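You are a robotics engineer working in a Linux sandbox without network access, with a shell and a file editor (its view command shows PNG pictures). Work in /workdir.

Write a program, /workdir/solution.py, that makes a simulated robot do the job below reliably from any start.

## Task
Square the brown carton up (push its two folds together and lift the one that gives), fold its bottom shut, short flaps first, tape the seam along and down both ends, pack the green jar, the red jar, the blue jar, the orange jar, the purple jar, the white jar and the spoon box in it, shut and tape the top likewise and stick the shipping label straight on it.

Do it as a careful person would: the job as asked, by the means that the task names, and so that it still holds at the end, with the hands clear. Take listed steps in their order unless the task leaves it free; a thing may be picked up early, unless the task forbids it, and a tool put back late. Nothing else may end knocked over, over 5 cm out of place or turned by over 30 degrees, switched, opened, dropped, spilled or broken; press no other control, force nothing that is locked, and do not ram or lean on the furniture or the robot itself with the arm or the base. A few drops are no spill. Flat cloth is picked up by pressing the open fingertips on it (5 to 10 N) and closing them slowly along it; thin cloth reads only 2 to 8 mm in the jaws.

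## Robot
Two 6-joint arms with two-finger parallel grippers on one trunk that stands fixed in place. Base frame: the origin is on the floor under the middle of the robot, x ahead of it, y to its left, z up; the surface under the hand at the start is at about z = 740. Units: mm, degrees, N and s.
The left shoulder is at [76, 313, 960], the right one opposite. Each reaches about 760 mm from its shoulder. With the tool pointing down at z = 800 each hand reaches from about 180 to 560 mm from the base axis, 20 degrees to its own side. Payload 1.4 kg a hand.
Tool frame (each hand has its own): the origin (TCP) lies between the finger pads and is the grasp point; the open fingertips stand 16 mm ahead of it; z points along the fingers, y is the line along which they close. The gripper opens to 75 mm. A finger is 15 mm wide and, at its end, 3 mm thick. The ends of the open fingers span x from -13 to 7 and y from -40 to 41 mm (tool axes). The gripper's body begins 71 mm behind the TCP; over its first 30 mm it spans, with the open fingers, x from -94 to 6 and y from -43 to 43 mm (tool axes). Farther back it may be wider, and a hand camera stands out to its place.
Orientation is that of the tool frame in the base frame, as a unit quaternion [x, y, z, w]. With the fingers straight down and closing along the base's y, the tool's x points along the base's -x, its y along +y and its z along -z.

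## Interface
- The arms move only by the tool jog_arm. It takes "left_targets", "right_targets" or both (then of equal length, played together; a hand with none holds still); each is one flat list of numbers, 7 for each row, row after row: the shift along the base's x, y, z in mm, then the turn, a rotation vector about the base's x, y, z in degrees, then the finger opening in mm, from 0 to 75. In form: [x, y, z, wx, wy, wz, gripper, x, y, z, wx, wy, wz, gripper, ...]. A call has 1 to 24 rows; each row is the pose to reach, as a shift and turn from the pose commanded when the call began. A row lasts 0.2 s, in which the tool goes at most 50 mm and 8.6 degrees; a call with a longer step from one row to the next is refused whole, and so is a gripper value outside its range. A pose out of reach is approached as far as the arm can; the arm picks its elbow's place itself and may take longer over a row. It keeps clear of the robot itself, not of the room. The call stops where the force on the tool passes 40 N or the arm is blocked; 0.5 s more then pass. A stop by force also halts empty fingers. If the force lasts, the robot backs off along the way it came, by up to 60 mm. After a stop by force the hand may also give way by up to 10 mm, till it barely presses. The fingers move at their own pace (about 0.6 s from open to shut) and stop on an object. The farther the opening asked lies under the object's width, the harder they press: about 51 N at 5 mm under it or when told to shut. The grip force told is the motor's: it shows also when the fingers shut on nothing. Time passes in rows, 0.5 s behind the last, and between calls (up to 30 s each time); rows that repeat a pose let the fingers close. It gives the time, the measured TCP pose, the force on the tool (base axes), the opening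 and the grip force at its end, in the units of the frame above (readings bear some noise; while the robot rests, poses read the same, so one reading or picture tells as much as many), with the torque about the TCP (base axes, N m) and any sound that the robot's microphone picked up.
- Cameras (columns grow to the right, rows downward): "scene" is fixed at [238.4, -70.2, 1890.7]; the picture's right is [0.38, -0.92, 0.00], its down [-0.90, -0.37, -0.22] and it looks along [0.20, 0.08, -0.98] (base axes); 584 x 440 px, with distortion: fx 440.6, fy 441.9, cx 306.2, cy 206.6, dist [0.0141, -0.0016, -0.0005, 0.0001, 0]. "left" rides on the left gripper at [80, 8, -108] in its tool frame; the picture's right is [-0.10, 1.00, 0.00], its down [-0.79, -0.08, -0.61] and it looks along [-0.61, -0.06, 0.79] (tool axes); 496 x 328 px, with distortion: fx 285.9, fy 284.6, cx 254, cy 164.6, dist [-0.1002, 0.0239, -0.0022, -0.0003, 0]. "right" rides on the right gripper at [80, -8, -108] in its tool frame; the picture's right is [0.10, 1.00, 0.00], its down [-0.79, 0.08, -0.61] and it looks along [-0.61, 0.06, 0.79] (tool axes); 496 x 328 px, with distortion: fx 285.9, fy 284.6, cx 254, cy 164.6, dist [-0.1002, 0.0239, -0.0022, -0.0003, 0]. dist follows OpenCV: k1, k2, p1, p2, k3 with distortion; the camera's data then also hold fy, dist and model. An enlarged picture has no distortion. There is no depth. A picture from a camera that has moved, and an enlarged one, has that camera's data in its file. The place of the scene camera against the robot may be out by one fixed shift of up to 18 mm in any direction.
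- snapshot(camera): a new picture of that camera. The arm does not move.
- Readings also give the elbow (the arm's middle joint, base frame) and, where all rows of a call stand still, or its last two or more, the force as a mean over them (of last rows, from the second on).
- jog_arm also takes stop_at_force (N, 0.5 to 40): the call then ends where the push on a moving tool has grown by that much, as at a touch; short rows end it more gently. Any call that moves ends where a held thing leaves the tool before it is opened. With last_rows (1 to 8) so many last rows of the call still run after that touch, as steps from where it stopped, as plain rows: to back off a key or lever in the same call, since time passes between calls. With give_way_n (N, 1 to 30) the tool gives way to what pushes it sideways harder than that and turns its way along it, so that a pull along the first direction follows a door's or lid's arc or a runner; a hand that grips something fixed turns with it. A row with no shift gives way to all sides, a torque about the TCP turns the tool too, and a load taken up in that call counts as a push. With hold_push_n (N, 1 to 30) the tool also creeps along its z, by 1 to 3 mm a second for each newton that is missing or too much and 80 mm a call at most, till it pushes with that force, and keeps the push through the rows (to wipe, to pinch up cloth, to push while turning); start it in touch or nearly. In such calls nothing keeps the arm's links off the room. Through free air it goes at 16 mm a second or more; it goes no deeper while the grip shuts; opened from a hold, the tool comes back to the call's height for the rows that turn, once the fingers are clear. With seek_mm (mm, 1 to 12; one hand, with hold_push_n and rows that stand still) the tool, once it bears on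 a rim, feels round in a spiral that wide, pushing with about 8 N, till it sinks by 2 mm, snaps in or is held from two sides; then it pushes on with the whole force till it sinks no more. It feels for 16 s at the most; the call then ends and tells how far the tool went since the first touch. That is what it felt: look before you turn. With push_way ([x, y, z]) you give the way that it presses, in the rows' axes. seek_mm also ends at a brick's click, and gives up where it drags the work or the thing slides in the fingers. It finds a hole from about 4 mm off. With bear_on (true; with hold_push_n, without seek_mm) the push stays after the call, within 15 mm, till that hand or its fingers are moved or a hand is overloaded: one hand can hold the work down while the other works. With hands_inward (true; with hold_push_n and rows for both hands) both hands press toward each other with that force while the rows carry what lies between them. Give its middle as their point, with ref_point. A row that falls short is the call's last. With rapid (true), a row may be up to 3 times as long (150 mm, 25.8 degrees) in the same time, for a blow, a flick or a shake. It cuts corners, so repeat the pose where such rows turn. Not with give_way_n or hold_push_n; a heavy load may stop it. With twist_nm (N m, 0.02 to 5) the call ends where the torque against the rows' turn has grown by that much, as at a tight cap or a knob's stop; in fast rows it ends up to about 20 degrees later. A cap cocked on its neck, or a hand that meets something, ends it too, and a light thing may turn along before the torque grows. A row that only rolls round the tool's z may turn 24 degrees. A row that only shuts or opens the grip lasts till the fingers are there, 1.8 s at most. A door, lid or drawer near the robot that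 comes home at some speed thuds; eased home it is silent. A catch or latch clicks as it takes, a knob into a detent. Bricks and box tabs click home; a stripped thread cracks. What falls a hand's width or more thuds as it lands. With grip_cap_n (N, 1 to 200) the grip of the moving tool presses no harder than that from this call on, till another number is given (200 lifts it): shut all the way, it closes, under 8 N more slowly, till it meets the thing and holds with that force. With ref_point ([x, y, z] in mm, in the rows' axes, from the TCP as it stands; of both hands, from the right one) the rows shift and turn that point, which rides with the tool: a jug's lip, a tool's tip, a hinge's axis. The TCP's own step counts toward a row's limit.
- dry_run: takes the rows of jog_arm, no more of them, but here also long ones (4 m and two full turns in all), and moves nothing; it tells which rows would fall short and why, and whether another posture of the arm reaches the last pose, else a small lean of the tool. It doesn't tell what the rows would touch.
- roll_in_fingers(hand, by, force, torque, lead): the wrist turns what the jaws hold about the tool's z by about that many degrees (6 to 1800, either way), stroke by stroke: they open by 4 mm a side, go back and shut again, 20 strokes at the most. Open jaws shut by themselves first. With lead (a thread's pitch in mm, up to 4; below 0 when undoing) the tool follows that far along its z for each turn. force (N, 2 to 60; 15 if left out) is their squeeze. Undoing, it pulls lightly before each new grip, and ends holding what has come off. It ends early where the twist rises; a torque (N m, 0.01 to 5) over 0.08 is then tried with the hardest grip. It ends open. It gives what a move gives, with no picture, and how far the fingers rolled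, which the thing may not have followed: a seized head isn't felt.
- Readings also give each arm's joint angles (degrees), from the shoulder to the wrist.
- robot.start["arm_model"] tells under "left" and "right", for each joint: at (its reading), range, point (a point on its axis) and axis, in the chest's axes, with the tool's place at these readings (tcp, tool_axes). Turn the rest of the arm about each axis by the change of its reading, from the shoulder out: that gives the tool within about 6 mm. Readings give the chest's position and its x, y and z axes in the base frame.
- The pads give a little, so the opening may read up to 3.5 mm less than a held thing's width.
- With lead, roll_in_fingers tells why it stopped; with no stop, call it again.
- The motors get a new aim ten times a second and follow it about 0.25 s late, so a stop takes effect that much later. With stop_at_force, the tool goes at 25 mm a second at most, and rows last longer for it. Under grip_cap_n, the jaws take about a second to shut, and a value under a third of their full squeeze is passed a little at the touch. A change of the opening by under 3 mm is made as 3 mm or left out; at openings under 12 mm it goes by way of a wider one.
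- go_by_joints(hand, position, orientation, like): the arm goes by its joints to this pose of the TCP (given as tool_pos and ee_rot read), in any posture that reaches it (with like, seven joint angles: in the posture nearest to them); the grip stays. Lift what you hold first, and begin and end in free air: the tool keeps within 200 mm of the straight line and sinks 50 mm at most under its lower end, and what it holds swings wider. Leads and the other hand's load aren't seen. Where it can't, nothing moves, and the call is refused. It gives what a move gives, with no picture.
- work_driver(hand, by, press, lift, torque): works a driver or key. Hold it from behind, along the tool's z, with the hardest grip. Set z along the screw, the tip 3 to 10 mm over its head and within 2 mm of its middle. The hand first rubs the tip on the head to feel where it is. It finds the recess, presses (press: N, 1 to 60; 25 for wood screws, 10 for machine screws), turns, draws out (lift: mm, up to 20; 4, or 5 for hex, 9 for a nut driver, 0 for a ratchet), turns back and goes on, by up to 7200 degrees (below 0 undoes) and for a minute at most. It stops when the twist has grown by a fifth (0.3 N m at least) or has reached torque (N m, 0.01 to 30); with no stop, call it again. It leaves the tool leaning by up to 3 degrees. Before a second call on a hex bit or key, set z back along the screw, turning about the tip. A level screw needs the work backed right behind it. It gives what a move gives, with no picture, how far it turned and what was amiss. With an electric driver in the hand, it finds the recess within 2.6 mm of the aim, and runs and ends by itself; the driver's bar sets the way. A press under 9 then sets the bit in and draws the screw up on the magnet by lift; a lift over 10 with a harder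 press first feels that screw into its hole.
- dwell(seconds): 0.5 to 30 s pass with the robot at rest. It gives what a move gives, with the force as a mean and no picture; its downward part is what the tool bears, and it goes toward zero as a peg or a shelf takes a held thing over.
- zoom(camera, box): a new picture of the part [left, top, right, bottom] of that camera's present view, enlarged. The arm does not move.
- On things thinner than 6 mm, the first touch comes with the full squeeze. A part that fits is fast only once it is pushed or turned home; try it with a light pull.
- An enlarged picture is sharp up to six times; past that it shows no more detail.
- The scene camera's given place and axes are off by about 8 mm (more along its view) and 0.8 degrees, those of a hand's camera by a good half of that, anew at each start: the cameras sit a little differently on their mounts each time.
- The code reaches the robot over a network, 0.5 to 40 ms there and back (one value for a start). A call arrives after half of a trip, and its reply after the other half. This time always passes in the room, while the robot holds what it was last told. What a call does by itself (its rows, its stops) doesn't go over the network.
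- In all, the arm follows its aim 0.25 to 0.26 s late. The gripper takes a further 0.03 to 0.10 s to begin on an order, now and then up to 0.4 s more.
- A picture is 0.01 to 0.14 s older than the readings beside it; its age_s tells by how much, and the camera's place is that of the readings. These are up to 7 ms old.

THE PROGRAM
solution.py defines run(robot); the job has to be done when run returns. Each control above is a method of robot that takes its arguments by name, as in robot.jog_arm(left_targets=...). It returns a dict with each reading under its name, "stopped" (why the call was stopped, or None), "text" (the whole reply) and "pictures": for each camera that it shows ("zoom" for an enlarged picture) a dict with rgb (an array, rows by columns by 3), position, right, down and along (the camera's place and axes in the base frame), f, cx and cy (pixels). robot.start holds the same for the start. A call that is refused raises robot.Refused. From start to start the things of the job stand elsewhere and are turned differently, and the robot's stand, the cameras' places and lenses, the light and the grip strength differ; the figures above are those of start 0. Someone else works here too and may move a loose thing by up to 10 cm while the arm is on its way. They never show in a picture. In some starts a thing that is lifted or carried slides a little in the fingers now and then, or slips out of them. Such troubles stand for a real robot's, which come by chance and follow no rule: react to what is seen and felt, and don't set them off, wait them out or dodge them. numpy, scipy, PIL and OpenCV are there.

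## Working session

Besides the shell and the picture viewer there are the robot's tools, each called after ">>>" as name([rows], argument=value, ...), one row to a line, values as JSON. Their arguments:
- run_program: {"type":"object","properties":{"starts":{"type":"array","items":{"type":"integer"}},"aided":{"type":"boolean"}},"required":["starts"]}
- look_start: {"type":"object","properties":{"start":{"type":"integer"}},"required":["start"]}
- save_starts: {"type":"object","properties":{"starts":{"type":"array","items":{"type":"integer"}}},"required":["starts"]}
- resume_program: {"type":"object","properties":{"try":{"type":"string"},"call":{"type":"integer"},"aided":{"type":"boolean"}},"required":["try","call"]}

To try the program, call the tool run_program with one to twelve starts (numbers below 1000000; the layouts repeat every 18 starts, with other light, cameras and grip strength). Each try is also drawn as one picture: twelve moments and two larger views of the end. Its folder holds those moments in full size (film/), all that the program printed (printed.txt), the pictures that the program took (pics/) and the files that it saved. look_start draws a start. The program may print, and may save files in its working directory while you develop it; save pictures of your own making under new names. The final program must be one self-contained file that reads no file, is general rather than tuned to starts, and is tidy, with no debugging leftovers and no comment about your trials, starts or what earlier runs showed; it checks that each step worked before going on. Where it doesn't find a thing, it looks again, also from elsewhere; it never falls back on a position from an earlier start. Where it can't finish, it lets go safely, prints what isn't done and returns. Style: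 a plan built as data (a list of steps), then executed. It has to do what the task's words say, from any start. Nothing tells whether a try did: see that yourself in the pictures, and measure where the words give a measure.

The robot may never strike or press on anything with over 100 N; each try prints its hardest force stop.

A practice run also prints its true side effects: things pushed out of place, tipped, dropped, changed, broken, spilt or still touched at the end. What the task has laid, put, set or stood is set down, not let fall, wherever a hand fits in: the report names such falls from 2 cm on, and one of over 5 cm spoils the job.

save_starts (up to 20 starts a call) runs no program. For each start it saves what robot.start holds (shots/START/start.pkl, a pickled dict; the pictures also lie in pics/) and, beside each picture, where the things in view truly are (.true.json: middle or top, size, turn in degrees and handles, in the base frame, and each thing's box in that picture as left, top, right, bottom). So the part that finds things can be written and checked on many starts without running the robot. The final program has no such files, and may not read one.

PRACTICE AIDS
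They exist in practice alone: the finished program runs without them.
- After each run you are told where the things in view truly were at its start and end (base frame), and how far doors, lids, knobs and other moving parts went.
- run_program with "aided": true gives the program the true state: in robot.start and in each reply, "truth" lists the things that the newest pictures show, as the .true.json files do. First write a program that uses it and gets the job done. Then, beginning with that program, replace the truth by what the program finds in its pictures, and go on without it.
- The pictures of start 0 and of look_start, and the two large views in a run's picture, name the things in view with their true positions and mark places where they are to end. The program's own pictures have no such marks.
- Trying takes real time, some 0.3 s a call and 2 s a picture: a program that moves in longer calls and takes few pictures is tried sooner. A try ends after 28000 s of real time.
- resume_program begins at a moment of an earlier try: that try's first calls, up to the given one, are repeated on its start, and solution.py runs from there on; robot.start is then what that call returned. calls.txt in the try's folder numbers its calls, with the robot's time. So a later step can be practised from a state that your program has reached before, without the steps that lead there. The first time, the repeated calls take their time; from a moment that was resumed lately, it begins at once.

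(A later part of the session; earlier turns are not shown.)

```bash
cd /workdir; cat src/d_carton.py src/e_sight.py src/f_calibrate.py
```

```text
# ---------------------------------------------------------------------------------------------
# The carton's shape
# ---------------------------------------------------------------------------------------------

LONG, SHORT, CARD, FLAP = 220, 150, 3.5, 75
LONG_WALL, SHORT_WALL = 91, 84
HALF_FLAT = LONG_WALL / 2 + FLAP
FLAT_HEIGHT, FLAT_ANGLE, OVERFOLD = 12.5, 2, 134
CREASE_TORQUE = 1.55
SHORT_FLAPS, LONG_FLAPS = (0, 2), (1, 3)
UPRIGHT, SHUT = (0, 0, 0, 0), (90, 90, 90, 90)


def right_fold(angle):
    """The rising fold of a sleeve that lies on a long wall, whose middle is the origin."""
    return vec(0, -LONG / 2 - SHORT * cos(angle), CARD + SHORT * sin(angle))


def sleeve_solids(base, angle):
    """The four sides, flaps included, of a lying sleeve that is opened by this angle."""
    low, top = base @ shift(0, -LONG / 2, CARD), base @ shift(right_fold(angle))
    across = shift(0, LONG, 0)
    return [block(low, (-HALF_FLAT, 0, -CARD), (HALF_FLAT, LONG, 0)),
            block(top, (-HALF_FLAT, 0, 0), (HALF_FLAT, LONG, CARD)),
            block(low @ rot(X, -angle), (-HALF_FLAT, -SHORT, -CARD), (HALF_FLAT, 0, 0)),
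            block(low @ across @ rot(X, -angle), (-HALF_FLAT, -SHORT, 0), (HALF_FLAT, 0, CARD))]


def hinge(box, side):
    """The frame of an upper flap's crease: x along it, y inward, z along the unfolded flap.

    A box's frame lies in its middle, x along the seam, z up; side 0 is the one at +x.
    """
    out, up = (SHORT, LONG_WALL) if side in LONG_FLAPS else (LONG, SHORT_WALL)
    return box @ rot(Z, 90 * side) @ shift(out / 2, 0, up / 2) @ rot(Z, 90)


def flap_solid(box, side, angle):
    half = (LONG if side in LONG_FLAPS else SHORT) / 2 - CARD
    return block(hinge(box, side) @ rot(X, -np.asarray(angle)), (-half, -CARD, 0), (half, 0, FLAP))


def wall_solid(box, side):
    half, height = (LONG / 2, LONG_WALL) if side in LONG_FLAPS else (SHORT / 2, SHORT_WALL)
    return block(hinge(box, side), (-half, -CARD, -height), (half, 0, 0))


def box_solids(box, upper=UPRIGHT, lower=UPRIGHT):
    return ([flap_solid(box, side, upper[side]) for side in range(4)]
            + [wall_solid(box, side) for side in range(4)]
            + [flap_solid(box @ rot(X, 180), side, lower[side]) for side in range(4)])


def extent(flaps):
    """How far one end of the box, with its flaps at these angles, reaches from the middle."""
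    return LONG_WALL / 2 + max(CARD, FLAP * cos(flaps[1]), FLAP * cos(flaps[3]))


def box_outline(above, below):
    """Points, as balls, all over a box that reaches this far above and below its middle."""
    grid = choices(x=np.linspace(-1, 1, 7), y=np.linspace(-1, 1, 5), z=np.linspace(-1, 1, 7))
    points = np.hstack(grid)
    x, y, z = points[(np.abs(points) == 1).any(-1)].T
    return vec(x * (LONG / 2 + CARD), y * (SHORT / 2 + CARD), (above - below + z * (above + below)) / 2, 0)


# ---------------------------------------------------------------------------------------------
# Seeing with the hand cameras
# ---------------------------------------------------------------------------------------------

GRIPPER_PLATE = np.hstack(choices(x=(-94, 7), y=(-70, 70), z=(-67, -80)))


def camera_pose(picture):
    pose = shift(picture['position'])
    pose[:3, :3] = Rotation.from_matrix(np.transpose([picture[axis] for axis in ('right', 'down', 'along')])).as_matrix()
    return pose


def corners(solid):
    """Points (..., n, 3) whose hull is the solid."""
    around = np.arange(11, 360, 22.5 if solid.rounding else 90).repeat(2)
    outward = vec(cos(around), sin(around), np.resize([1, -1], len(around)))
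    rounding = solid.rounding * (X + Y)
    return at(solid.pose[..., None, :, :], np.sign(outward) * (solid.half - rounding) + outward * rounding)


def paint(canvas, pixels, ink):
    cv2.fillConvexPoly(canvas, cv2.convexHull(np.int32(pixels * 16)), ink, shift=4)


def grown(mask, radius):
    return cv2.dilate(mask, cv2.getStructuringElement(cv2.MORPH_ELLIPSE, (2 * radius + 1,) * 2))


class View:
    """One picture of a hand's camera, freed of distortion, and where it was taken from."""

    def __init__(self, arm, picture, other_arm):
        self.hand, self.joints, self.reading = arm.hand, arm.joints, camera_pose(picture)
        self.focus, self.centre = vec(picture['f'], picture['fy']), vec(picture['cx'], picture['cy'])
        lens = np.vstack([np.c_[np.diag(self.focus), self.centre], Z])
        rgb = np.asarray(picture['rgb'], 'uint8')
        pixels, _ = cv2.initUndistortRectifyMap(lens, np.array(picture['dist'], float), None, lens,
                                                rgb.shape[1::-1], cv2.CV_32FC2)
        self.rgb = cv2.remap(rgb, pixels, None, cv2.INTER_CUBIC, borderMode=cv2.BORDER_REPLICATE)
        self.pose = self.reading
        finger = FINGER_EDGES * vec(1, 1.3, 1) + arm.width / 2 * Y
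        hidden = self.covered(at(arm.reading, part) for part in (finger, finger * vec(1, -1, 1), GRIPPER_PLATE))
        self.pose = self.corrected(arm.errors)
        other_arm = other_arm[at(inv(self.pose), other_arm[:, :3])[:, 2] > 40]
        hidden |= self.covered(corners(Solid(shift(ball[:3]), ball[3] + 6)) for ball in other_arm)
        self.clear = np.float32(1 - grown(hidden, 11))
        self.tints = self.against_table()

    def corrected(self, errors):
        """The camera's true pose, given the errors of its arm."""
        return (true_pose(self.hand, self.joints, errors) @ inv(forward(self.hand, self.joints))
                @ self.reading @ twist(errors[..., CAMERA]))

    def project(self, points):
        """The pixels (column, row) of points; those behind the camera land far outside the picture."""
        local = (points - place(self.pose)) @ self.pose[:3, :3]
        flat = local[..., :2] / np.maximum(local[..., 2:], np.abs(local[..., :2]).max(-1, keepdims=True) / 20)
        return flat * self.focus + self.centre

    def sample(self, image, points):
        """The values of an image of this view at a grid (rows, columns, 3) of points; 0 out of sight."""
        return cv2.remap(image, self.project(points).astype('float32'), None, cv2.INTER_LINEAR)

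    def covered(self, hulls):
        """1 where the picture shows the hull of any of these sets of points."""
        mask = np.zeros(self.rgb.shape[:2], 'uint8')
        for points in hulls:
            if (at(inv(self.pose), points)[:, 2] > 0).any():
                paint(mask, self.project(points), 1)
        return mask

    def against_table(self):
        """Each pixel's tint: the logarithms of red to green, green to blue and brightness, less the table's."""
        red, green, blue = np.log(cv2.GaussianBlur(np.float32(self.rgb), (0, 0), 0.7) + 4).transpose(2, 0, 1)
        tints = np.dstack([red - green, green - blue, (red + green + blue) / 12])
        pixels, table = tints[::4, ::4][self.clear[::4, ::4] > 0], np.zeros(3)
        for reach in (0.14, 0.1, 0.1):
            apart = norm(pixels[:, :2] - table[:2])
            grey = pixels[apart <= max(reach, apart.min())]
            table = np.median(grey[grey[:, 2] >= np.percentile(grey[:, 2], 85) - 0.12], 0)
        return np.float32(tints - table)


def plane_grid(frame, half_x, half_y, step):
    """A grid of points on a frame's x-y plane, laid out as seen from above with x upward."""
    x, y = np.arange(half_x, -half_x - 1e-6, -step), np.arange(half_y, -half_y - 1e-6, -step)
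    return at(frame, vec(x[:, None], y, 0))


def camera_ways(cell, hand, targets, distances):
    """Tool poses that show one of the targets above the fingertips, their merits and their slopes."""
    c = choices(target=range(len(targets)), distance=distances, azimuth=range(-120, 121, 20),
                slope=(30, 42, 54, 66, 78), roll=range(-90, 91, 30))
    targets = np.asarray(targets, float)[c.target.astype(int)]
    cameras = (shift(targets) @ rot(Z, c.azimuth) @ rot(Y, c.slope - 90) @ shift(0, 0, c.distance)
               @ rot(Z, 90 + c.roll) @ rot(X, 180 - 13))
    poses = cameras @ inv(cell.arms[hand].mount)
    joint, free = cell.room(hand, poses, 75)
    shoulder_loaded = flex(hand, inverse(hand, poses[:, 0]))[:, 1] > PLAY[1] + 0.05
    good = (joint > 6) & (free > 25) & shoulder_loaded
    apart = gap_between(arm_balls(hand, poses[good, 0], 75), cell.arms[OTHER[hand]].balls())
    good[good] = apart > 40
    return poses[good, 0], cameras[good, 0], c.slope[good, 0]


def take_view(cell, hand, pose=None):
    if pose is not None:
        cell.travel(hand, pose, 75)
    cell.call('dwell', seconds=0.5)
    picture = cell.call('snapshot', camera=hand)['pictures'][hand]
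    return View(cell.arms[hand], picture, cell.arms[OTHER[hand]].balls())


def take_views(cell, hand, poses):
    """Views from all these poses, the nearest first."""
    arm, poses, views = cell.arms[hand], list(poses), []
    while poses:
        poses.sort(key=lambda pose: -np.abs(arm.joints_for(pose) - arm.joints).max())
        views.append(take_view(cell, hand, poses.pop()))
    return views


def scan(cell, like, points, count):
    """Views that between them show all the points from high above, by the hand that took the view `like`."""
    poses, cameras, _ = camera_ways(cell, like.hand, points[::len(points) // 30], (320, 420))
    local = at(inv(cameras)[:, None], points)
    shown = like.sample(cv2.erode(like.clear, np.ones((31, 31)), borderValue=0), at(like.pose, local))
    worth = shown * unit(place(cameras)[:, None] - points)[..., 2] ** 4 * np.minimum(1, 400 / norm(local)) ** 2
    picks = []
    for _ in range(count):
        picks.append(np.exp(-3 * (worth + worth[picks].sum(0))).sum(-1).argmin())
    return take_views(cell, like.hand, poses[picks])


def look(cell, hand, target, distance, name=None, unlike=()):
    """A steep view of a point, past everything but the named thing, from another side than the views `unlike`."""
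    arm = cell.arms[hand]
    poses, cameras, slopes = camera_ways(cell, hand, [target], distance * vec(1, 1.25, 1.55, 1.9))
    lines = place(cameras) - target
    sight = np.concatenate([target + lines[:, None] * np.linspace(0.1, 0.9, 17)[:, None], np.zeros((len(poses), 17, 1))], -1)
    free = np.minimum(gap(sight, cell.solids('table', name)), gap_between(sight, cell.arms[OTHER[hand]].balls()) / 3)
    costs = (2 * norm(lines) / distance - slopes / 30 - np.minimum(free, 25) / 8
             + np.abs(arm.joints_for(poses) - arm.joints).max(-1) / 80)
    for view in unlike:
        costs += np.maximum(0, 3 - 5 * norm(unit(lines) - unit(place(view.pose) - target)))
    return take_view(cell, hand, best(*zip(-costs, poses)))


# ---------------------------------------------------------------------------------------------
# Finding the errors of both arms' readings, from many views of the carton and the board
# ---------------------------------------------------------------------------------------------

LIKELY_ERRORS = vec(0.6, 0.4, 0.6, 2, 2, 2.5, 3, 3, 6, 0.3, 0.3, 0.3, 9, 3, 1.5, 0.3, 0.45, 0)
LIKELY_WOBBLE = vec(0.1, 0, 0, 0, 0, 0, 0.35, 0.35, 0.35, 0.07, 0.07, 0.07)
WOBBLY = np.flatnonzero(LIKELY_WOBBLE)
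FOCUS, TOUCH_POINT = 286, vec(-4.5, 0, TIP)
TOUCH_LEVEL = TABLE - 0.6


def plane_features(view, grid):
    """The SIFT features of a view that is rectified onto a plane: pixels, descriptions and places."""
    image = view.sample(cv2.cvtColor(view.rgb, cv2.COLOR_RGB2GRAY), grid)
    mask = cv2.erode((view.sample(view.clear, grid) > 0.99).astype('uint8'), np.ones((9, 9)))
    sift = cv2.SIFT_create(500, contrastThreshold=0.01, enable_precise_upscale=True)
    marks, descriptions = sift.detectAndCompute(image, mask)
    spots = np.reshape([mark.pt for mark in marks], (-1, 2))
    points = grid[0, 0] + spots @ [grid[0, 1] - grid[0, 0], grid[1, 0] - grid[0, 0]]
    return spots, descriptions, points


def plane_tracks(views, grid):
    """Points of a plane that show in several views: for each sighting its view, its point's number and place."""
    features = [plane_features(view, grid) for view in views]
    firsts = np.cumsum([0] + [len(spots) for spots, _, _ in features])
    links = [(0, 0)]
    for i, j in itertools.combinations(np.flatnonzero(np.diff(firsts) > 10), 2):
        pairs = np.array([(a.queryIdx, a.trainIdx) for a, b in cv2.BFMatcher().knnMatch(features[i][1], features[j][1], 2)
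                          if a.distance < 0.8 * b.distance], int).reshape(-1, 2)
        pairs = pairs[norm(features[i][0][pairs[:, 0]] - features[j][0][pairs[:, 1]]) < 140]
        if len(pairs) >= 10:
            _, agree = cv2.findHomography(features[i][0][pairs[:, 0]], features[j][0][pairs[:, 1]], cv2.RANSAC, 1.3)
            if agree is not None and agree.sum() >= 10:
                links += list(pairs[agree.ravel() > 0] + firsts[[i, j]])
    graph = sparse.coo_matrix((np.ones(len(links)), np.transpose(links)), (firsts[-1] + 1,) * 2)
    point = sparse.csgraph.connected_components(graph, directed=False)[1][:-1]
    view = np.repeat(np.arange(len(views)), np.diff(firsts))
    _, twin, repeats = np.unique(point * len(views) + view, return_inverse=True, return_counts=True)
    good = repeats[twin] == 1
    good &= np.bincount(point, good)[point] >= 3
    return view[good], point[good], np.vstack([points for _, _, points in features])[good]


def blocks(values, columns):
    """A sparse matrix with one of these blocks in each row of blocks."""
    return sparse.bsr_matrix((values, columns, np.arange(len(values) + 1)))


Sightings = namedtuple('Sightings', 'view point ray places plane')


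def match_up(views, grids):
    """The sightings of points on several planes, with the points' rough places and planes."""
    tracks = [plane_tracks(views, grid) for grid in grids]
    view, point, places = (np.concatenate(parts) for parts in zip(*tracks))
    plane = np.repeat(np.arange(len(grids)), [len(track[0]) for track in tracks])
    _, first, point = np.unique(point * len(grids) + plane, return_index=True, return_inverse=True)
    rays = unit(at(inv(np.array([one.pose for one in views]))[view], places))
    return Sightings(view, point, rays, places[first], plane[first])


def adjust(views, sightings, on_carton=0, touches=()):
    """Bundle adjustment: the arms' errors that bring the rays together, the points, and the misses in pixels.

    The points `on_carton` are known to lie on the flat carton, and at the readings `touches`
    (hand, joints) the fingertips were on the table.
    """
    view, point, rays, points, _ = sightings
    size = len(USUAL_ERRORS)
    likely = np.r_[np.tile(LIKELY_ERRORS, 2), np.tile(LIKELY_WOBBLE[WOBBLY], len(views))]
    numbers, nudges = np.zeros(len(likely)), np.vstack([0 * likely, 0.01 * np.eye(len(likely))])
    for tolerance in np.maximum(0.5, 40 * 0.6 ** np.arange(13)):
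        left, right, *wobbles = np.split((numbers + nudges) * likely, np.r_[size, 2 * size:len(likely):len(WOBBLY)], 1)
        errors = {'left': USUAL_ERRORS + left, 'right': USUAL_ERRORS + right}
        cameras, *nudged = np.stack([one.corrected(errors[one.hand] + wobble @ np.eye(size)[WOBBLY])
                                     for one, wobble in zip(views, wobbles)], 1)
        effects = np.array([np.c_[place(poses - cameras), np.radians(turn_between(cameras, poses))].ravel()
                            for poses in nudged]).T[:6 * view.max() + 6] / 0.01
        heights = np.reshape([at(true_pose(hand, joints, errors[hand]), TOUCH_POINT)[:, 2] - TOUCH_LEVEL
                              for hand, joints in touches], (-1, len(nudges))) / 0.4
        by_touch = (heights[:, 1:] - heights[:, :1]) / 0.01

        ways, lines = along(cameras[view], rays), points[point] - place(cameras)[view]
        misses = FOCUS * (unit(lines) - ways)
        weights = 2.5 / np.hypot(1, norm(misses) / tolerance)[:, None, None]
        by_shift = FOCUS * (np.eye(3) - ways[:, :, None] * ways[:, None]) / norm(lines)[:, None, None]
        by_camera = blocks(weights * np.concatenate([-by_shift, FOCUS * np.cross(np.eye(3), ways[:, None])], 2), view)
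        by_point, weighted = blocks(weights * by_shift, point), (weights[:, 0] * misses).ravel()
        above = points[:, 2] - TABLE - FLAT_HEIGHT
        firm = 0.3 * on_carton / (1 + (above / tolerance / 2) ** 2)
        spread = blocks(np.linalg.inv((by_point.T @ by_point).data + firm[:, None, None] * np.diag(Z) + 1e-6 * np.eye(3)),
                        np.arange(len(points)))
        pull, link = by_point.T @ weighted + np.outer(firm * above, Z).ravel(), by_camera.T @ by_point

        curvature = effects.T @ (by_camera.T @ by_camera - link @ spread @ link.T).toarray() @ effects
        slope = effects.T @ (by_camera.T @ weighted - link @ (spread @ pull))
        step = -np.linalg.solve(curvature + by_touch.T @ by_touch + np.eye(len(likely)),
                                slope + by_touch.T @ heights[:, 0] + numbers)
        numbers = numbers + step
        points = points - (spread @ (pull + link.T @ (effects @ step))).reshape(-1, 3)
    return {hand: errors[hand][0] for hand in HANDS}, points, norm(misses)


def varied_views(cell, hand, targets, count):
    """Views of the targets in postures that differ as much as they can."""
    arm = cell.arms[hand]
    poses = camera_ways(cell, hand, targets, (250, 320, 400, 500))[0]
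    joints = arm.joints_for(poses) * vec(1, 1, 1, 1, 1, 0.6)
    poses, joints = (part[joint_room(arm.joints_for(poses)) > 10] for part in (poses, joints))
    picks = [norm(joints - joints.mean(0)).argmin()]
    while len(picks) < count:
        picks.append(norm(joints[:, None] - joints[picks]).min(1).argmax())
    return take_views(cell, hand, poses[picks])
```

```bash
cd /workdir; cat src/g_find.py src/h_survey.py
```

```text
# ---------------------------------------------------------------------------------------------
# Finding things: their outlines are laid over the patches of their colour
# ---------------------------------------------------------------------------------------------

TINTS = {'card': (0.18, 0.25, -0.115), 'slate': (-0.08, -0.11, -0.23), 'yellow': (0.14, 0.86, -0.08),
         'green': (-0.55, 0.53, -0.18), 'red': (1.0, 0.05, -0.2), 'blue': (-0.47, -0.48, -0.165),
         'orange': (0.57, 0.7, -0.135), 'purple': (0.36, -0.63, -0.15)}


def likeness(tints, colour):
    """From 1 where a tint is of this colour to -1 where it is of another."""
    if colour == 'white':
        return np.clip(np.minimum(2 - norm(tints[..., :2]) / 0.07, 2 + tints[..., 2] / 0.04), -1, 1)
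    wanted = np.float32(TINTS[colour])
    strength = tints @ wanted / (wanted @ wanted)
    aside = norm(tints - strength[..., None] * wanted) / norm(wanted)
    return np.clip(4 * np.min([strength - 0.5, 2.1 - strength, 0.5 * strength + 0.1 - aside], 0), -1, 1)


class Outline:
    """Lays the outline of a thing over views. Its shape maps numbers to solids, and to others that hide them."""

    def __init__(self, views, colour, shape, masks):
        self.views, self.shape = views, shape
        self.seen = [view.clear * (1 - grown(view.covered(map(corners, masks)), 3)) for view in views]
        self.likeness = [likeness(view.tints, colour) * seen for view, seen in zip(views, self.seen)]

    def sums(self, numbers, images):
        """For each row of numbers, the sum of the images within the outline."""
        solids, hiding = self.shape(*np.transpose(numbers))
        hulls = [np.broadcast_to(points, (len(numbers), *points.shape[-2:])) for points in map(corners, solids + hiding)]
        totals = np.zeros(len(numbers))
        for view, image in zip(self.views, images):
            canvas = np.zeros(image.shape, 'uint8')
            for row, parts in enumerate(zip(*map(view.project, hulls))):
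                for number, pixels in enumerate(parts):
                    paint(canvas, pixels, int(number < len(solids)))
                left, top, width, height = cv2.boundingRect(canvas)
                window = np.s_[top:top + height, left:left + width]
                totals[row] += np.einsum('ij,ij', image[window], canvas[window])
                canvas[window] = 0
        return totals

    def fit(self, starts, steps, firmness=0):
        """The numbers that cover the most of the colour, and the share of the outline that has it.

        The search begins at the best of the `starts`; `firmness` holds each number toward 0.
        """
        def worth(numbers):
            return self.sums(numbers, self.likeness) - (firmness * numbers ** 2).sum(-1)

        numbers, steps = starts[worth(starts).argmax()], np.diag(steps)
        for scale in 0.5 ** np.arange(7):
            for _ in range(10):
                here, *around = worth(numbers + scale * np.vstack([0 * numbers, steps, -steps]))
                more, less = np.split(np.array(around), 2)
                if max(around) <= here:
                    break
                moves = np.where(more > less, 1, -1) * (np.maximum(more, less) > here)
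                moves = np.array([moves, moves * (np.maximum(more, less) == max(around))])
                tries = numbers + scale * moves @ steps
                numbers = tries[worth(tries).argmax()]
        covered, seen = (self.sums(numbers[None], images)[0] for images in (self.likeness, self.seen))
        return numbers, (1 + covered / (seen + 30)) / 2


def moved(pose, x, y, yaw):
    """A pose shifted over the table and turned about the upright through its origin."""
    return shift(place(pose) + vec(x, y, 0)) @ rot(Z, yaw) @ shift(-place(pose)) @ pose


def around(reach, step, yaws=(0,), more=0):
    """Starts for a search: shifts up to this far, turns, and `more` numbers that begin at 0."""
    shifts = np.arange(-(reach // step), reach // step + 1) * step
    return np.pad(np.hstack(choices(x=shifts, y=shifts, yaw=yaws)), ((0, 0), (0, more)))


LID_RADIUS = 22


def lid_maps(views, grid, step):
    """For a level grid: how round an edge runs about each point at a lid's radius, and the tint within."""
    span = np.arange(-(26 // step), 26 // step + 1) * step
    offsets = span + 1j * span[:, None]
    ring = np.exp(-((np.abs(offsets) - LID_RADIUS) / max(1, step)) ** 2 + 2j * np.angle(offsets))
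    ring, disc = ring / np.abs(ring).sum(), np.float32(np.abs(offsets) < 15)
    rounds, tints, weights = 0, 0, 1e-6
    for view in views:
        image, seen = view.sample(view.tints * np.float32([1, 1, 4]), grid), view.sample(view.clear, grid) > 0.99
        down, right = np.gradient(image, step, axis=(0, 1))
        edges = ((right + 1j * down) ** 2).sum(-1)
        edges = seen * edges / (np.abs(edges) + 0.02 ** 2)
        weight = cv2.filter2D(np.float32(seen), -1, np.abs(ring)) ** 4 * unit(place(view.pose) - grid)[..., 2] ** 4
        rounds = rounds + weight * (cv2.filter2D(edges.real, -1, ring.real) + cv2.filter2D(edges.imag, -1, ring.imag))
        tints = tints + weight[..., None] * cv2.filter2D(image, -1, disc / disc.sum()) * vec(1, 1, 0.25)
        weights = weights + weight
    return rounds / np.maximum(weights, 0.2), tints / weights[..., None]


Found = namedtuple('Found', 'pose sure more', defaults=((),))


def outline_search(cell, name, colour, shape, yaws, more=0):
    """A search for a thing near a pose. Its shape may have `more` angles that are near 0."""
    def search(views, near, reach=110):
        outline = Outline(views, colour, lambda x, y, yaw, *angles: shape(moved(near, x, y, yaw), *angles),
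                          cell.solids('table', 'board', 'clutter', 'unknown', name))
        numbers, share = outline.fit(around(reach, 22, yaws, more), [12, 12, 6] + [8] * more,
                                     np.array([0, 0, 0] + [0.15] * more))
        return Found(moved(near, *numbers[:3]), share > 0.72, numbers[3:])
    return search


def lid_scores(cell, name, rounds, tints, grid):
    """How much each point of the grid looks like the middle of this jar's lid."""
    return np.minimum(rounds, rounds * likeness(tints, name.split()[0])) * (cell.inside_table(grid) > -30)


def item_search(cell, name):
    if name == SPOON_BOX:
        return outline_search(cell, name, 'yellow', lambda pose: (item_solids(name, pose), []), range(-90, 90, 30))

    def search(views, near, reach=125):
        grid = plane_grid(shift(place(near) + JAR_HEIGHT * Z), reach, reach, 1)
        scores = lid_scores(cell, name, *lid_maps(views, grid, 1), grid)
        return Found(shift(grid.reshape(-1, 3)[scores.argmax()] - JAR_HEIGHT * Z), scores.max() > 0.62)
    return search


def locate(cell, name, search, guess, hands, distance, middle=(0, 0, 0)):
    """Looks for a thing where it should be, again from other sides, and then round about."""
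    guesses = [moved(guess, x, y, 0) for x, y in ((0, 0), (0, 0), (130, 0), (0, -130), (-130, 0), (0, 130))]
    earlier = []
    for _ in range(8):
        near, views = guesses.pop(0), []
        for hand in hands:
            views.append(look(cell, hand, at(near, middle), distance, name, unlike=views + earlier))
            if hands.count(hand) == 1 or len(views) == len(hands):
                cell.go_home(hand)
        found, earlier = search(views, near), views
        if found.sure and norm(place(found.pose) - place(near)) < distance / 5:
            return found
        guesses = [found.pose] * bool(found.sure) + guesses or [guess]
    raise Trouble(f'the {name} is not to be seen')


def sleeve_search(cell, angle):
    return outline_search(cell, 'carton', 'card', lambda base, more: (sleeve_solids(base, angle + more * (angle > 10)), []),
                          (-24, -12, 0, 12, 24), 1)


def find_sleeve(cell):
    """Finds the lying sleeve, and how far it stands open."""
    middle = right_fold(cell.opened) / 2 + LONG / 4 * Y
    found = locate(cell, 'carton', sleeve_search(cell, cell.opened), cell.sleeve, HANDS, 400, middle)
    cell.set_sleeve(found.pose, cell.opened + found.more[0])


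def find_box(cell):
    """Finds the box, and the angles of those upper flaps that show in its outline."""
    def shape(box, *more):
        return box_solids(box, np.add(np.transpose(more), cell.upper).T, cell.lower), []

    found = locate(cell, 'carton', outline_search(cell, 'carton', 'card', shape, (-24, -12, 0, 12, 24), 4),
                   cell.box, HANDS, 400)
    cell.set_box(found.pose)
    return found.more + cell.upper


def gun_search(cell):
    def red_parts(gun):
        return [block(gun, (-58, -9.5, -13), (70, 9.5, 13)), drum(gun @ shift(128.7, 27.5, 24.5), 36, 1)], []
    return outline_search(cell, 'gun', 'red', red_parts, range(-30, 31, 15))


def find_gun(cell):
    cell.set_gun(locate(cell, 'gun', gun_search(cell), cell.gun, ['right'] * 2, 320, (60, 15, 0)).pose)


def label_search(cell):
    def feeder_round_label(label):
        return [block(label, (-24, -57, -LABEL_LEVEL), (84, 57, -1))], [label_solid(label)]
    return outline_search(cell, 'feeder', 'slate', feeder_round_label, range(-30, 31, 15))


def find_label(cell):
    cell.label = locate(cell, 'feeder', label_search(cell), cell.label, ['right'] * 2, 250).pose
    cell.things['feeder'] = feeder_solids(cell.label)


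def find_item(cell, name):
    cell.set_item(name, locate(cell, name, item_search(cell, name), cell.items[name], ['left'], 260, 30 * Z).pose)


# ---------------------------------------------------------------------------------------------
# Getting to know the table
# ---------------------------------------------------------------------------------------------

BOARD_LEAN, BOARD_SIZE, HIGHEST_THING = 57, vec(300, 420), 80
# Where to look first, from the middle of the flat carton.
BOARD_GUESS, GUN_GUESS, LABEL_GUESS = vec(265, 0, 0), vec(-50, -275, 0), vec(80, -430, 0)


def board_solid(foot, spare=0):
    """The leaning instruction board and the room behind it, from the middle of its foot."""
    half = BOARD_SIZE[1] / 2 + 5 + 10 * spare
    return block(foot @ rot(Y, -BOARD_LEAN), (0, -half, -250), (BOARD_SIZE[0] + spare, half, spare))


def flat_middle(cell):
    return at(cell.sleeve, -SHORT / 2 * Y)


def fit_flat(cell, views, reach):
    found = sleeve_search(cell, FLAT_ANGLE)(views, cell.sleeve, reach)
    cell.set_sleeve(found.pose, FLAT_ANGLE)
    return found.sure


def correct(cell, views, errors):
    for hand, arm in cell.arms.items():
        arm.errors = errors[hand]
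        arm.aim = true_pose(hand, inverse(hand, arm.command), arm.errors)
    for view in views:
        view.pose = view.corrected(errors[view.hand])


def fit_board(foot, points):
    """The middle of the board's foot, from points of its print."""
    def local(numbers):
        return at(inv(moved(foot, numbers[0], 0, numbers[1]) @ rot(Y, -BOARD_LEAN)), points)

    numbers = vec(0, 0)
    for scale in (30, 8, 2):
        numbers = least_squares(lambda numbers: local(numbers)[:, 2], numbers, loss='cauchy', f_scale=scale).x
    up, across, off = local(numbers).T
    across = np.sort(across[(np.abs(off) < 3) & (up > 25)])
    expect(len(across) > 30, 'the board is not to be seen')
    return moved(foot, numbers[0], 0, numbers[1]) @ shift(0, across[[1, -2]].mean(), 0)


def calibrate(cell):
    """Finds the flat carton and the board, and with their help the errors of the arms' readings."""
    cell.things['unknown'] = [block(np.eye(4), (150, -1500, 700), (1500, 1500, TABLE + HIGHEST_THING + 10))]
    cell.things['board'] = [board_solid(on_table(520, 0), 50)]
    cell.go_home('right', 'left')
    views = []
    for hand in HANDS:
        views += [look(cell, hand, vec(x, -SIDE[hand] * y, TABLE), 450, 'unknown') for x, y in ((450, 150), (350, 0))]
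        cell.go_home(hand)
    cell.sleeve = on_table(390, 85)
    fit_flat(cell, views, 200)
    foot = shift(flat_middle(cell) + BOARD_GUESS)
    cell.things['board'] = [board_solid(foot, 55)]
    board = foot @ rot(Y, -BOARD_LEAN) @ shift(BOARD_SIZE[0] / 2, 0, 0)
    for hand in HANDS:
        views += varied_views(cell, hand, [at(cell.sleeve, (10, -135, FLAT_HEIGHT))], 7)
        views += varied_views(cell, hand, at(board, vec(-30, vec(-90, 90), 0)), 6)
        cell.go_home(hand)
    sightings = match_up(views, [plane_grid(cell.sleeve @ shift(0, -SHORT / 2, FLAT_HEIGHT), 160, 230, 0.8),
                                 plane_grid(board, 200, 300, 0.8)])
    errors, points, misses = adjust(views, sightings)
    expect(len(points) > 100 and np.median(misses) < 0.5, 'the pictures do not agree with each other')
    correct(cell, views, errors)
    fit_flat(cell, views[:11], 66)
    cell.things['board'] = [board_solid(fit_board(foot, points[sightings.plane == 1]))]
    x, y, _ = at(inv(cell.sleeve), points).T
    on_carton = (sightings.plane == 0) & (np.abs(x) < LONG_WALL / 2) & (np.abs(y + SHORT) < LONG / 2)
    cell.views, cell.sightings, cell.on_carton = views, sightings, on_carton
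    settle(cell)


def settle(cell, touches=()):
    """Works out the arms' errors from all that is known, and with them the carton's and the board's places."""
    errors, points, _ = adjust(cell.views, cell.sightings, cell.on_carton, touches)
    correct(cell, cell.views, errors)
    expect(fit_flat(cell, cell.views[:11], 22), 'the flat carton is not to be seen')
    cell.flat = cell.sleeve
    cell.board = fit_board(shift(flat_middle(cell) + BOARD_GUESS), points[cell.sightings.plane == 1])
    cell.things['board'] = [board_solid(cell.board)]


def map_clutter(cell, views):
    """Blocks round whatever else stands on the goods' side of the table."""
    grid = plane_grid(shift(flat_middle(cell) + vec(120, 440, 55)), 260, 300, 5)
    odd = seen = 0
    for view in views:
        free = view.clear * (1 - grown(view.covered(map(corners, cell.solids('table', 'unknown'))), 4))
        weight = view.sample(free, grid) * unit(place(view.pose) - grid)[..., 2] ** 4
        odd, seen = odd + weight * (norm(view.sample(view.tints, grid)[..., :2]) > 0.15), seen + weight
    patches, count = ndimage.label(ndimage.binary_opening(odd > 0.6 * seen + 0.05, iterations=2))
    boxes = [cv2.minAreaRect(np.float32(grid[patches == number + 1, :2])) for number in range(count)]
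    return [block(on_table(*middle, yaw), (-long / 2 - 5, -wide / 2 - 5, 0), (long / 2 + 5, wide / 2 + 5, HIGHEST_THING - 8))
            for middle, (long, wide), yaw in boxes if long * wide > 3000]


def footing(cell, names):
    """The corners of the part of the table that these things span."""
    points = np.vstack([corners(solid) for name in names for solid in cell.things[name]])[:, :2]
    return np.array([points.min(0), points.max(0)])


def survey(cell):
    """Finds the tape gun, the label, the goods and what else stands near them."""
    middle = flat_middle(cell)
    cell.gun, cell.label = shift(middle + GUN_GUESS + GUN_LEVEL * Z), shift(middle + LABEL_GUESS + LABEL_LEVEL * Z)
    find_gun(cell)
    find_label(cell)
    cell.gun_home = cell.gun
    near, right = footing(cell, ['carton'])[0]
    cell.table = np.array([(near, right), (place(cell.board)[0] + 120, middle[1] + 540)])
    region = on_table(*cell.table.mean(0))
    points = plane_grid(region, *np.diff(cell.table, axis=0)[0] / 2, 30).reshape(-1, 3)
    bare = gap(np.c_[points, 0 * points[:, 0]][:, None], cell.solids('table', 'unknown')) > 15
    views = scan(cell, cell.views[0], points[bare] + JAR_HEIGHT * Z, 8)
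    cell.go_home('left')
    grid = plane_grid(region @ shift(0, 0, JAR_HEIGHT), 320, 400, 2)
    rounds, tints = lid_maps(cell.views + views, grid, 2)
    for name in ITEMS[:-1]:
        scores = lid_scores(cell, name, rounds, tints, grid)
        print(name, round(scores.max(), 2), end=' ')  #dbg
        cell.set_item(name, shift(grid.reshape(-1, 3)[scores.argmax()] - JAR_HEIGHT * Z))
        if scores.max() < 0.5:
            find_item(cell, name)
    found = item_search(cell, SPOON_BOX)(views, region, 330)
    cell.set_item(SPOON_BOX, found.pose)
    if not found.sure:
        find_item(cell, SPOON_BOX)
    cell.things['clutter'] = map_clutter(cell, views)
    cell.table = footing(cell, ('carton', 'feeder', *ITEMS))
    del cell.things['unknown']


def touch_table(cell, hand, wish):
    """Presses the fingertips lightly on a bare spot near the wished one, and tells the joints' readings there."""
    c = choices(x=range(200, 620, 20), y=range(-500, 501, 20))
    spots = on_table(c.x, c.y, atan2(c.y - BASE[hand][1], c.x - BASE[hand][0]))
    costs = np.where(cell.inside_table(place(spots)) > -10, norm(place(spots) - wish) / 150, np.inf)
    above, near = cell.choose(hand, spots @ shift(0, 0, vec(70, 5)) @ DOWN @ shift(-TOUCH_POINT), 0, costs).way
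    cell.travel(hand, above, 0)
    cell.move(speed=15, hold=1, **{hand: Aim(near)})
    expect(cell.press(hand, -Z, 5, most=20) < 20, 'the fingertips did not meet the table')
    joints = cell.arms[hand].joints
    print('touch', hand, at(cell.arms[hand].pose, TOUCH_POINT))  #dbg
    cell.move(speed=20, **{hand: Aim(above)})
    return hand, joints


def feel_table(cell):
    """Touches the table near and far with each hand, which settles the heights of the fingertips."""
    touches = []
    for hand in HANDS:
        touches += [touch_table(cell, hand, flat_middle(cell) + vec(x, -SIDE[hand] * y, 0))
                    for x, y in ((-110, 220), (150, 130))]
        cell.go_home(hand)
    settle(cell, touches)
    print('after', [at(true_pose(h, j, cell.arms[h].errors), TOUCH_POINT)[2].round(1) for h, j in touches])  #dbg
```

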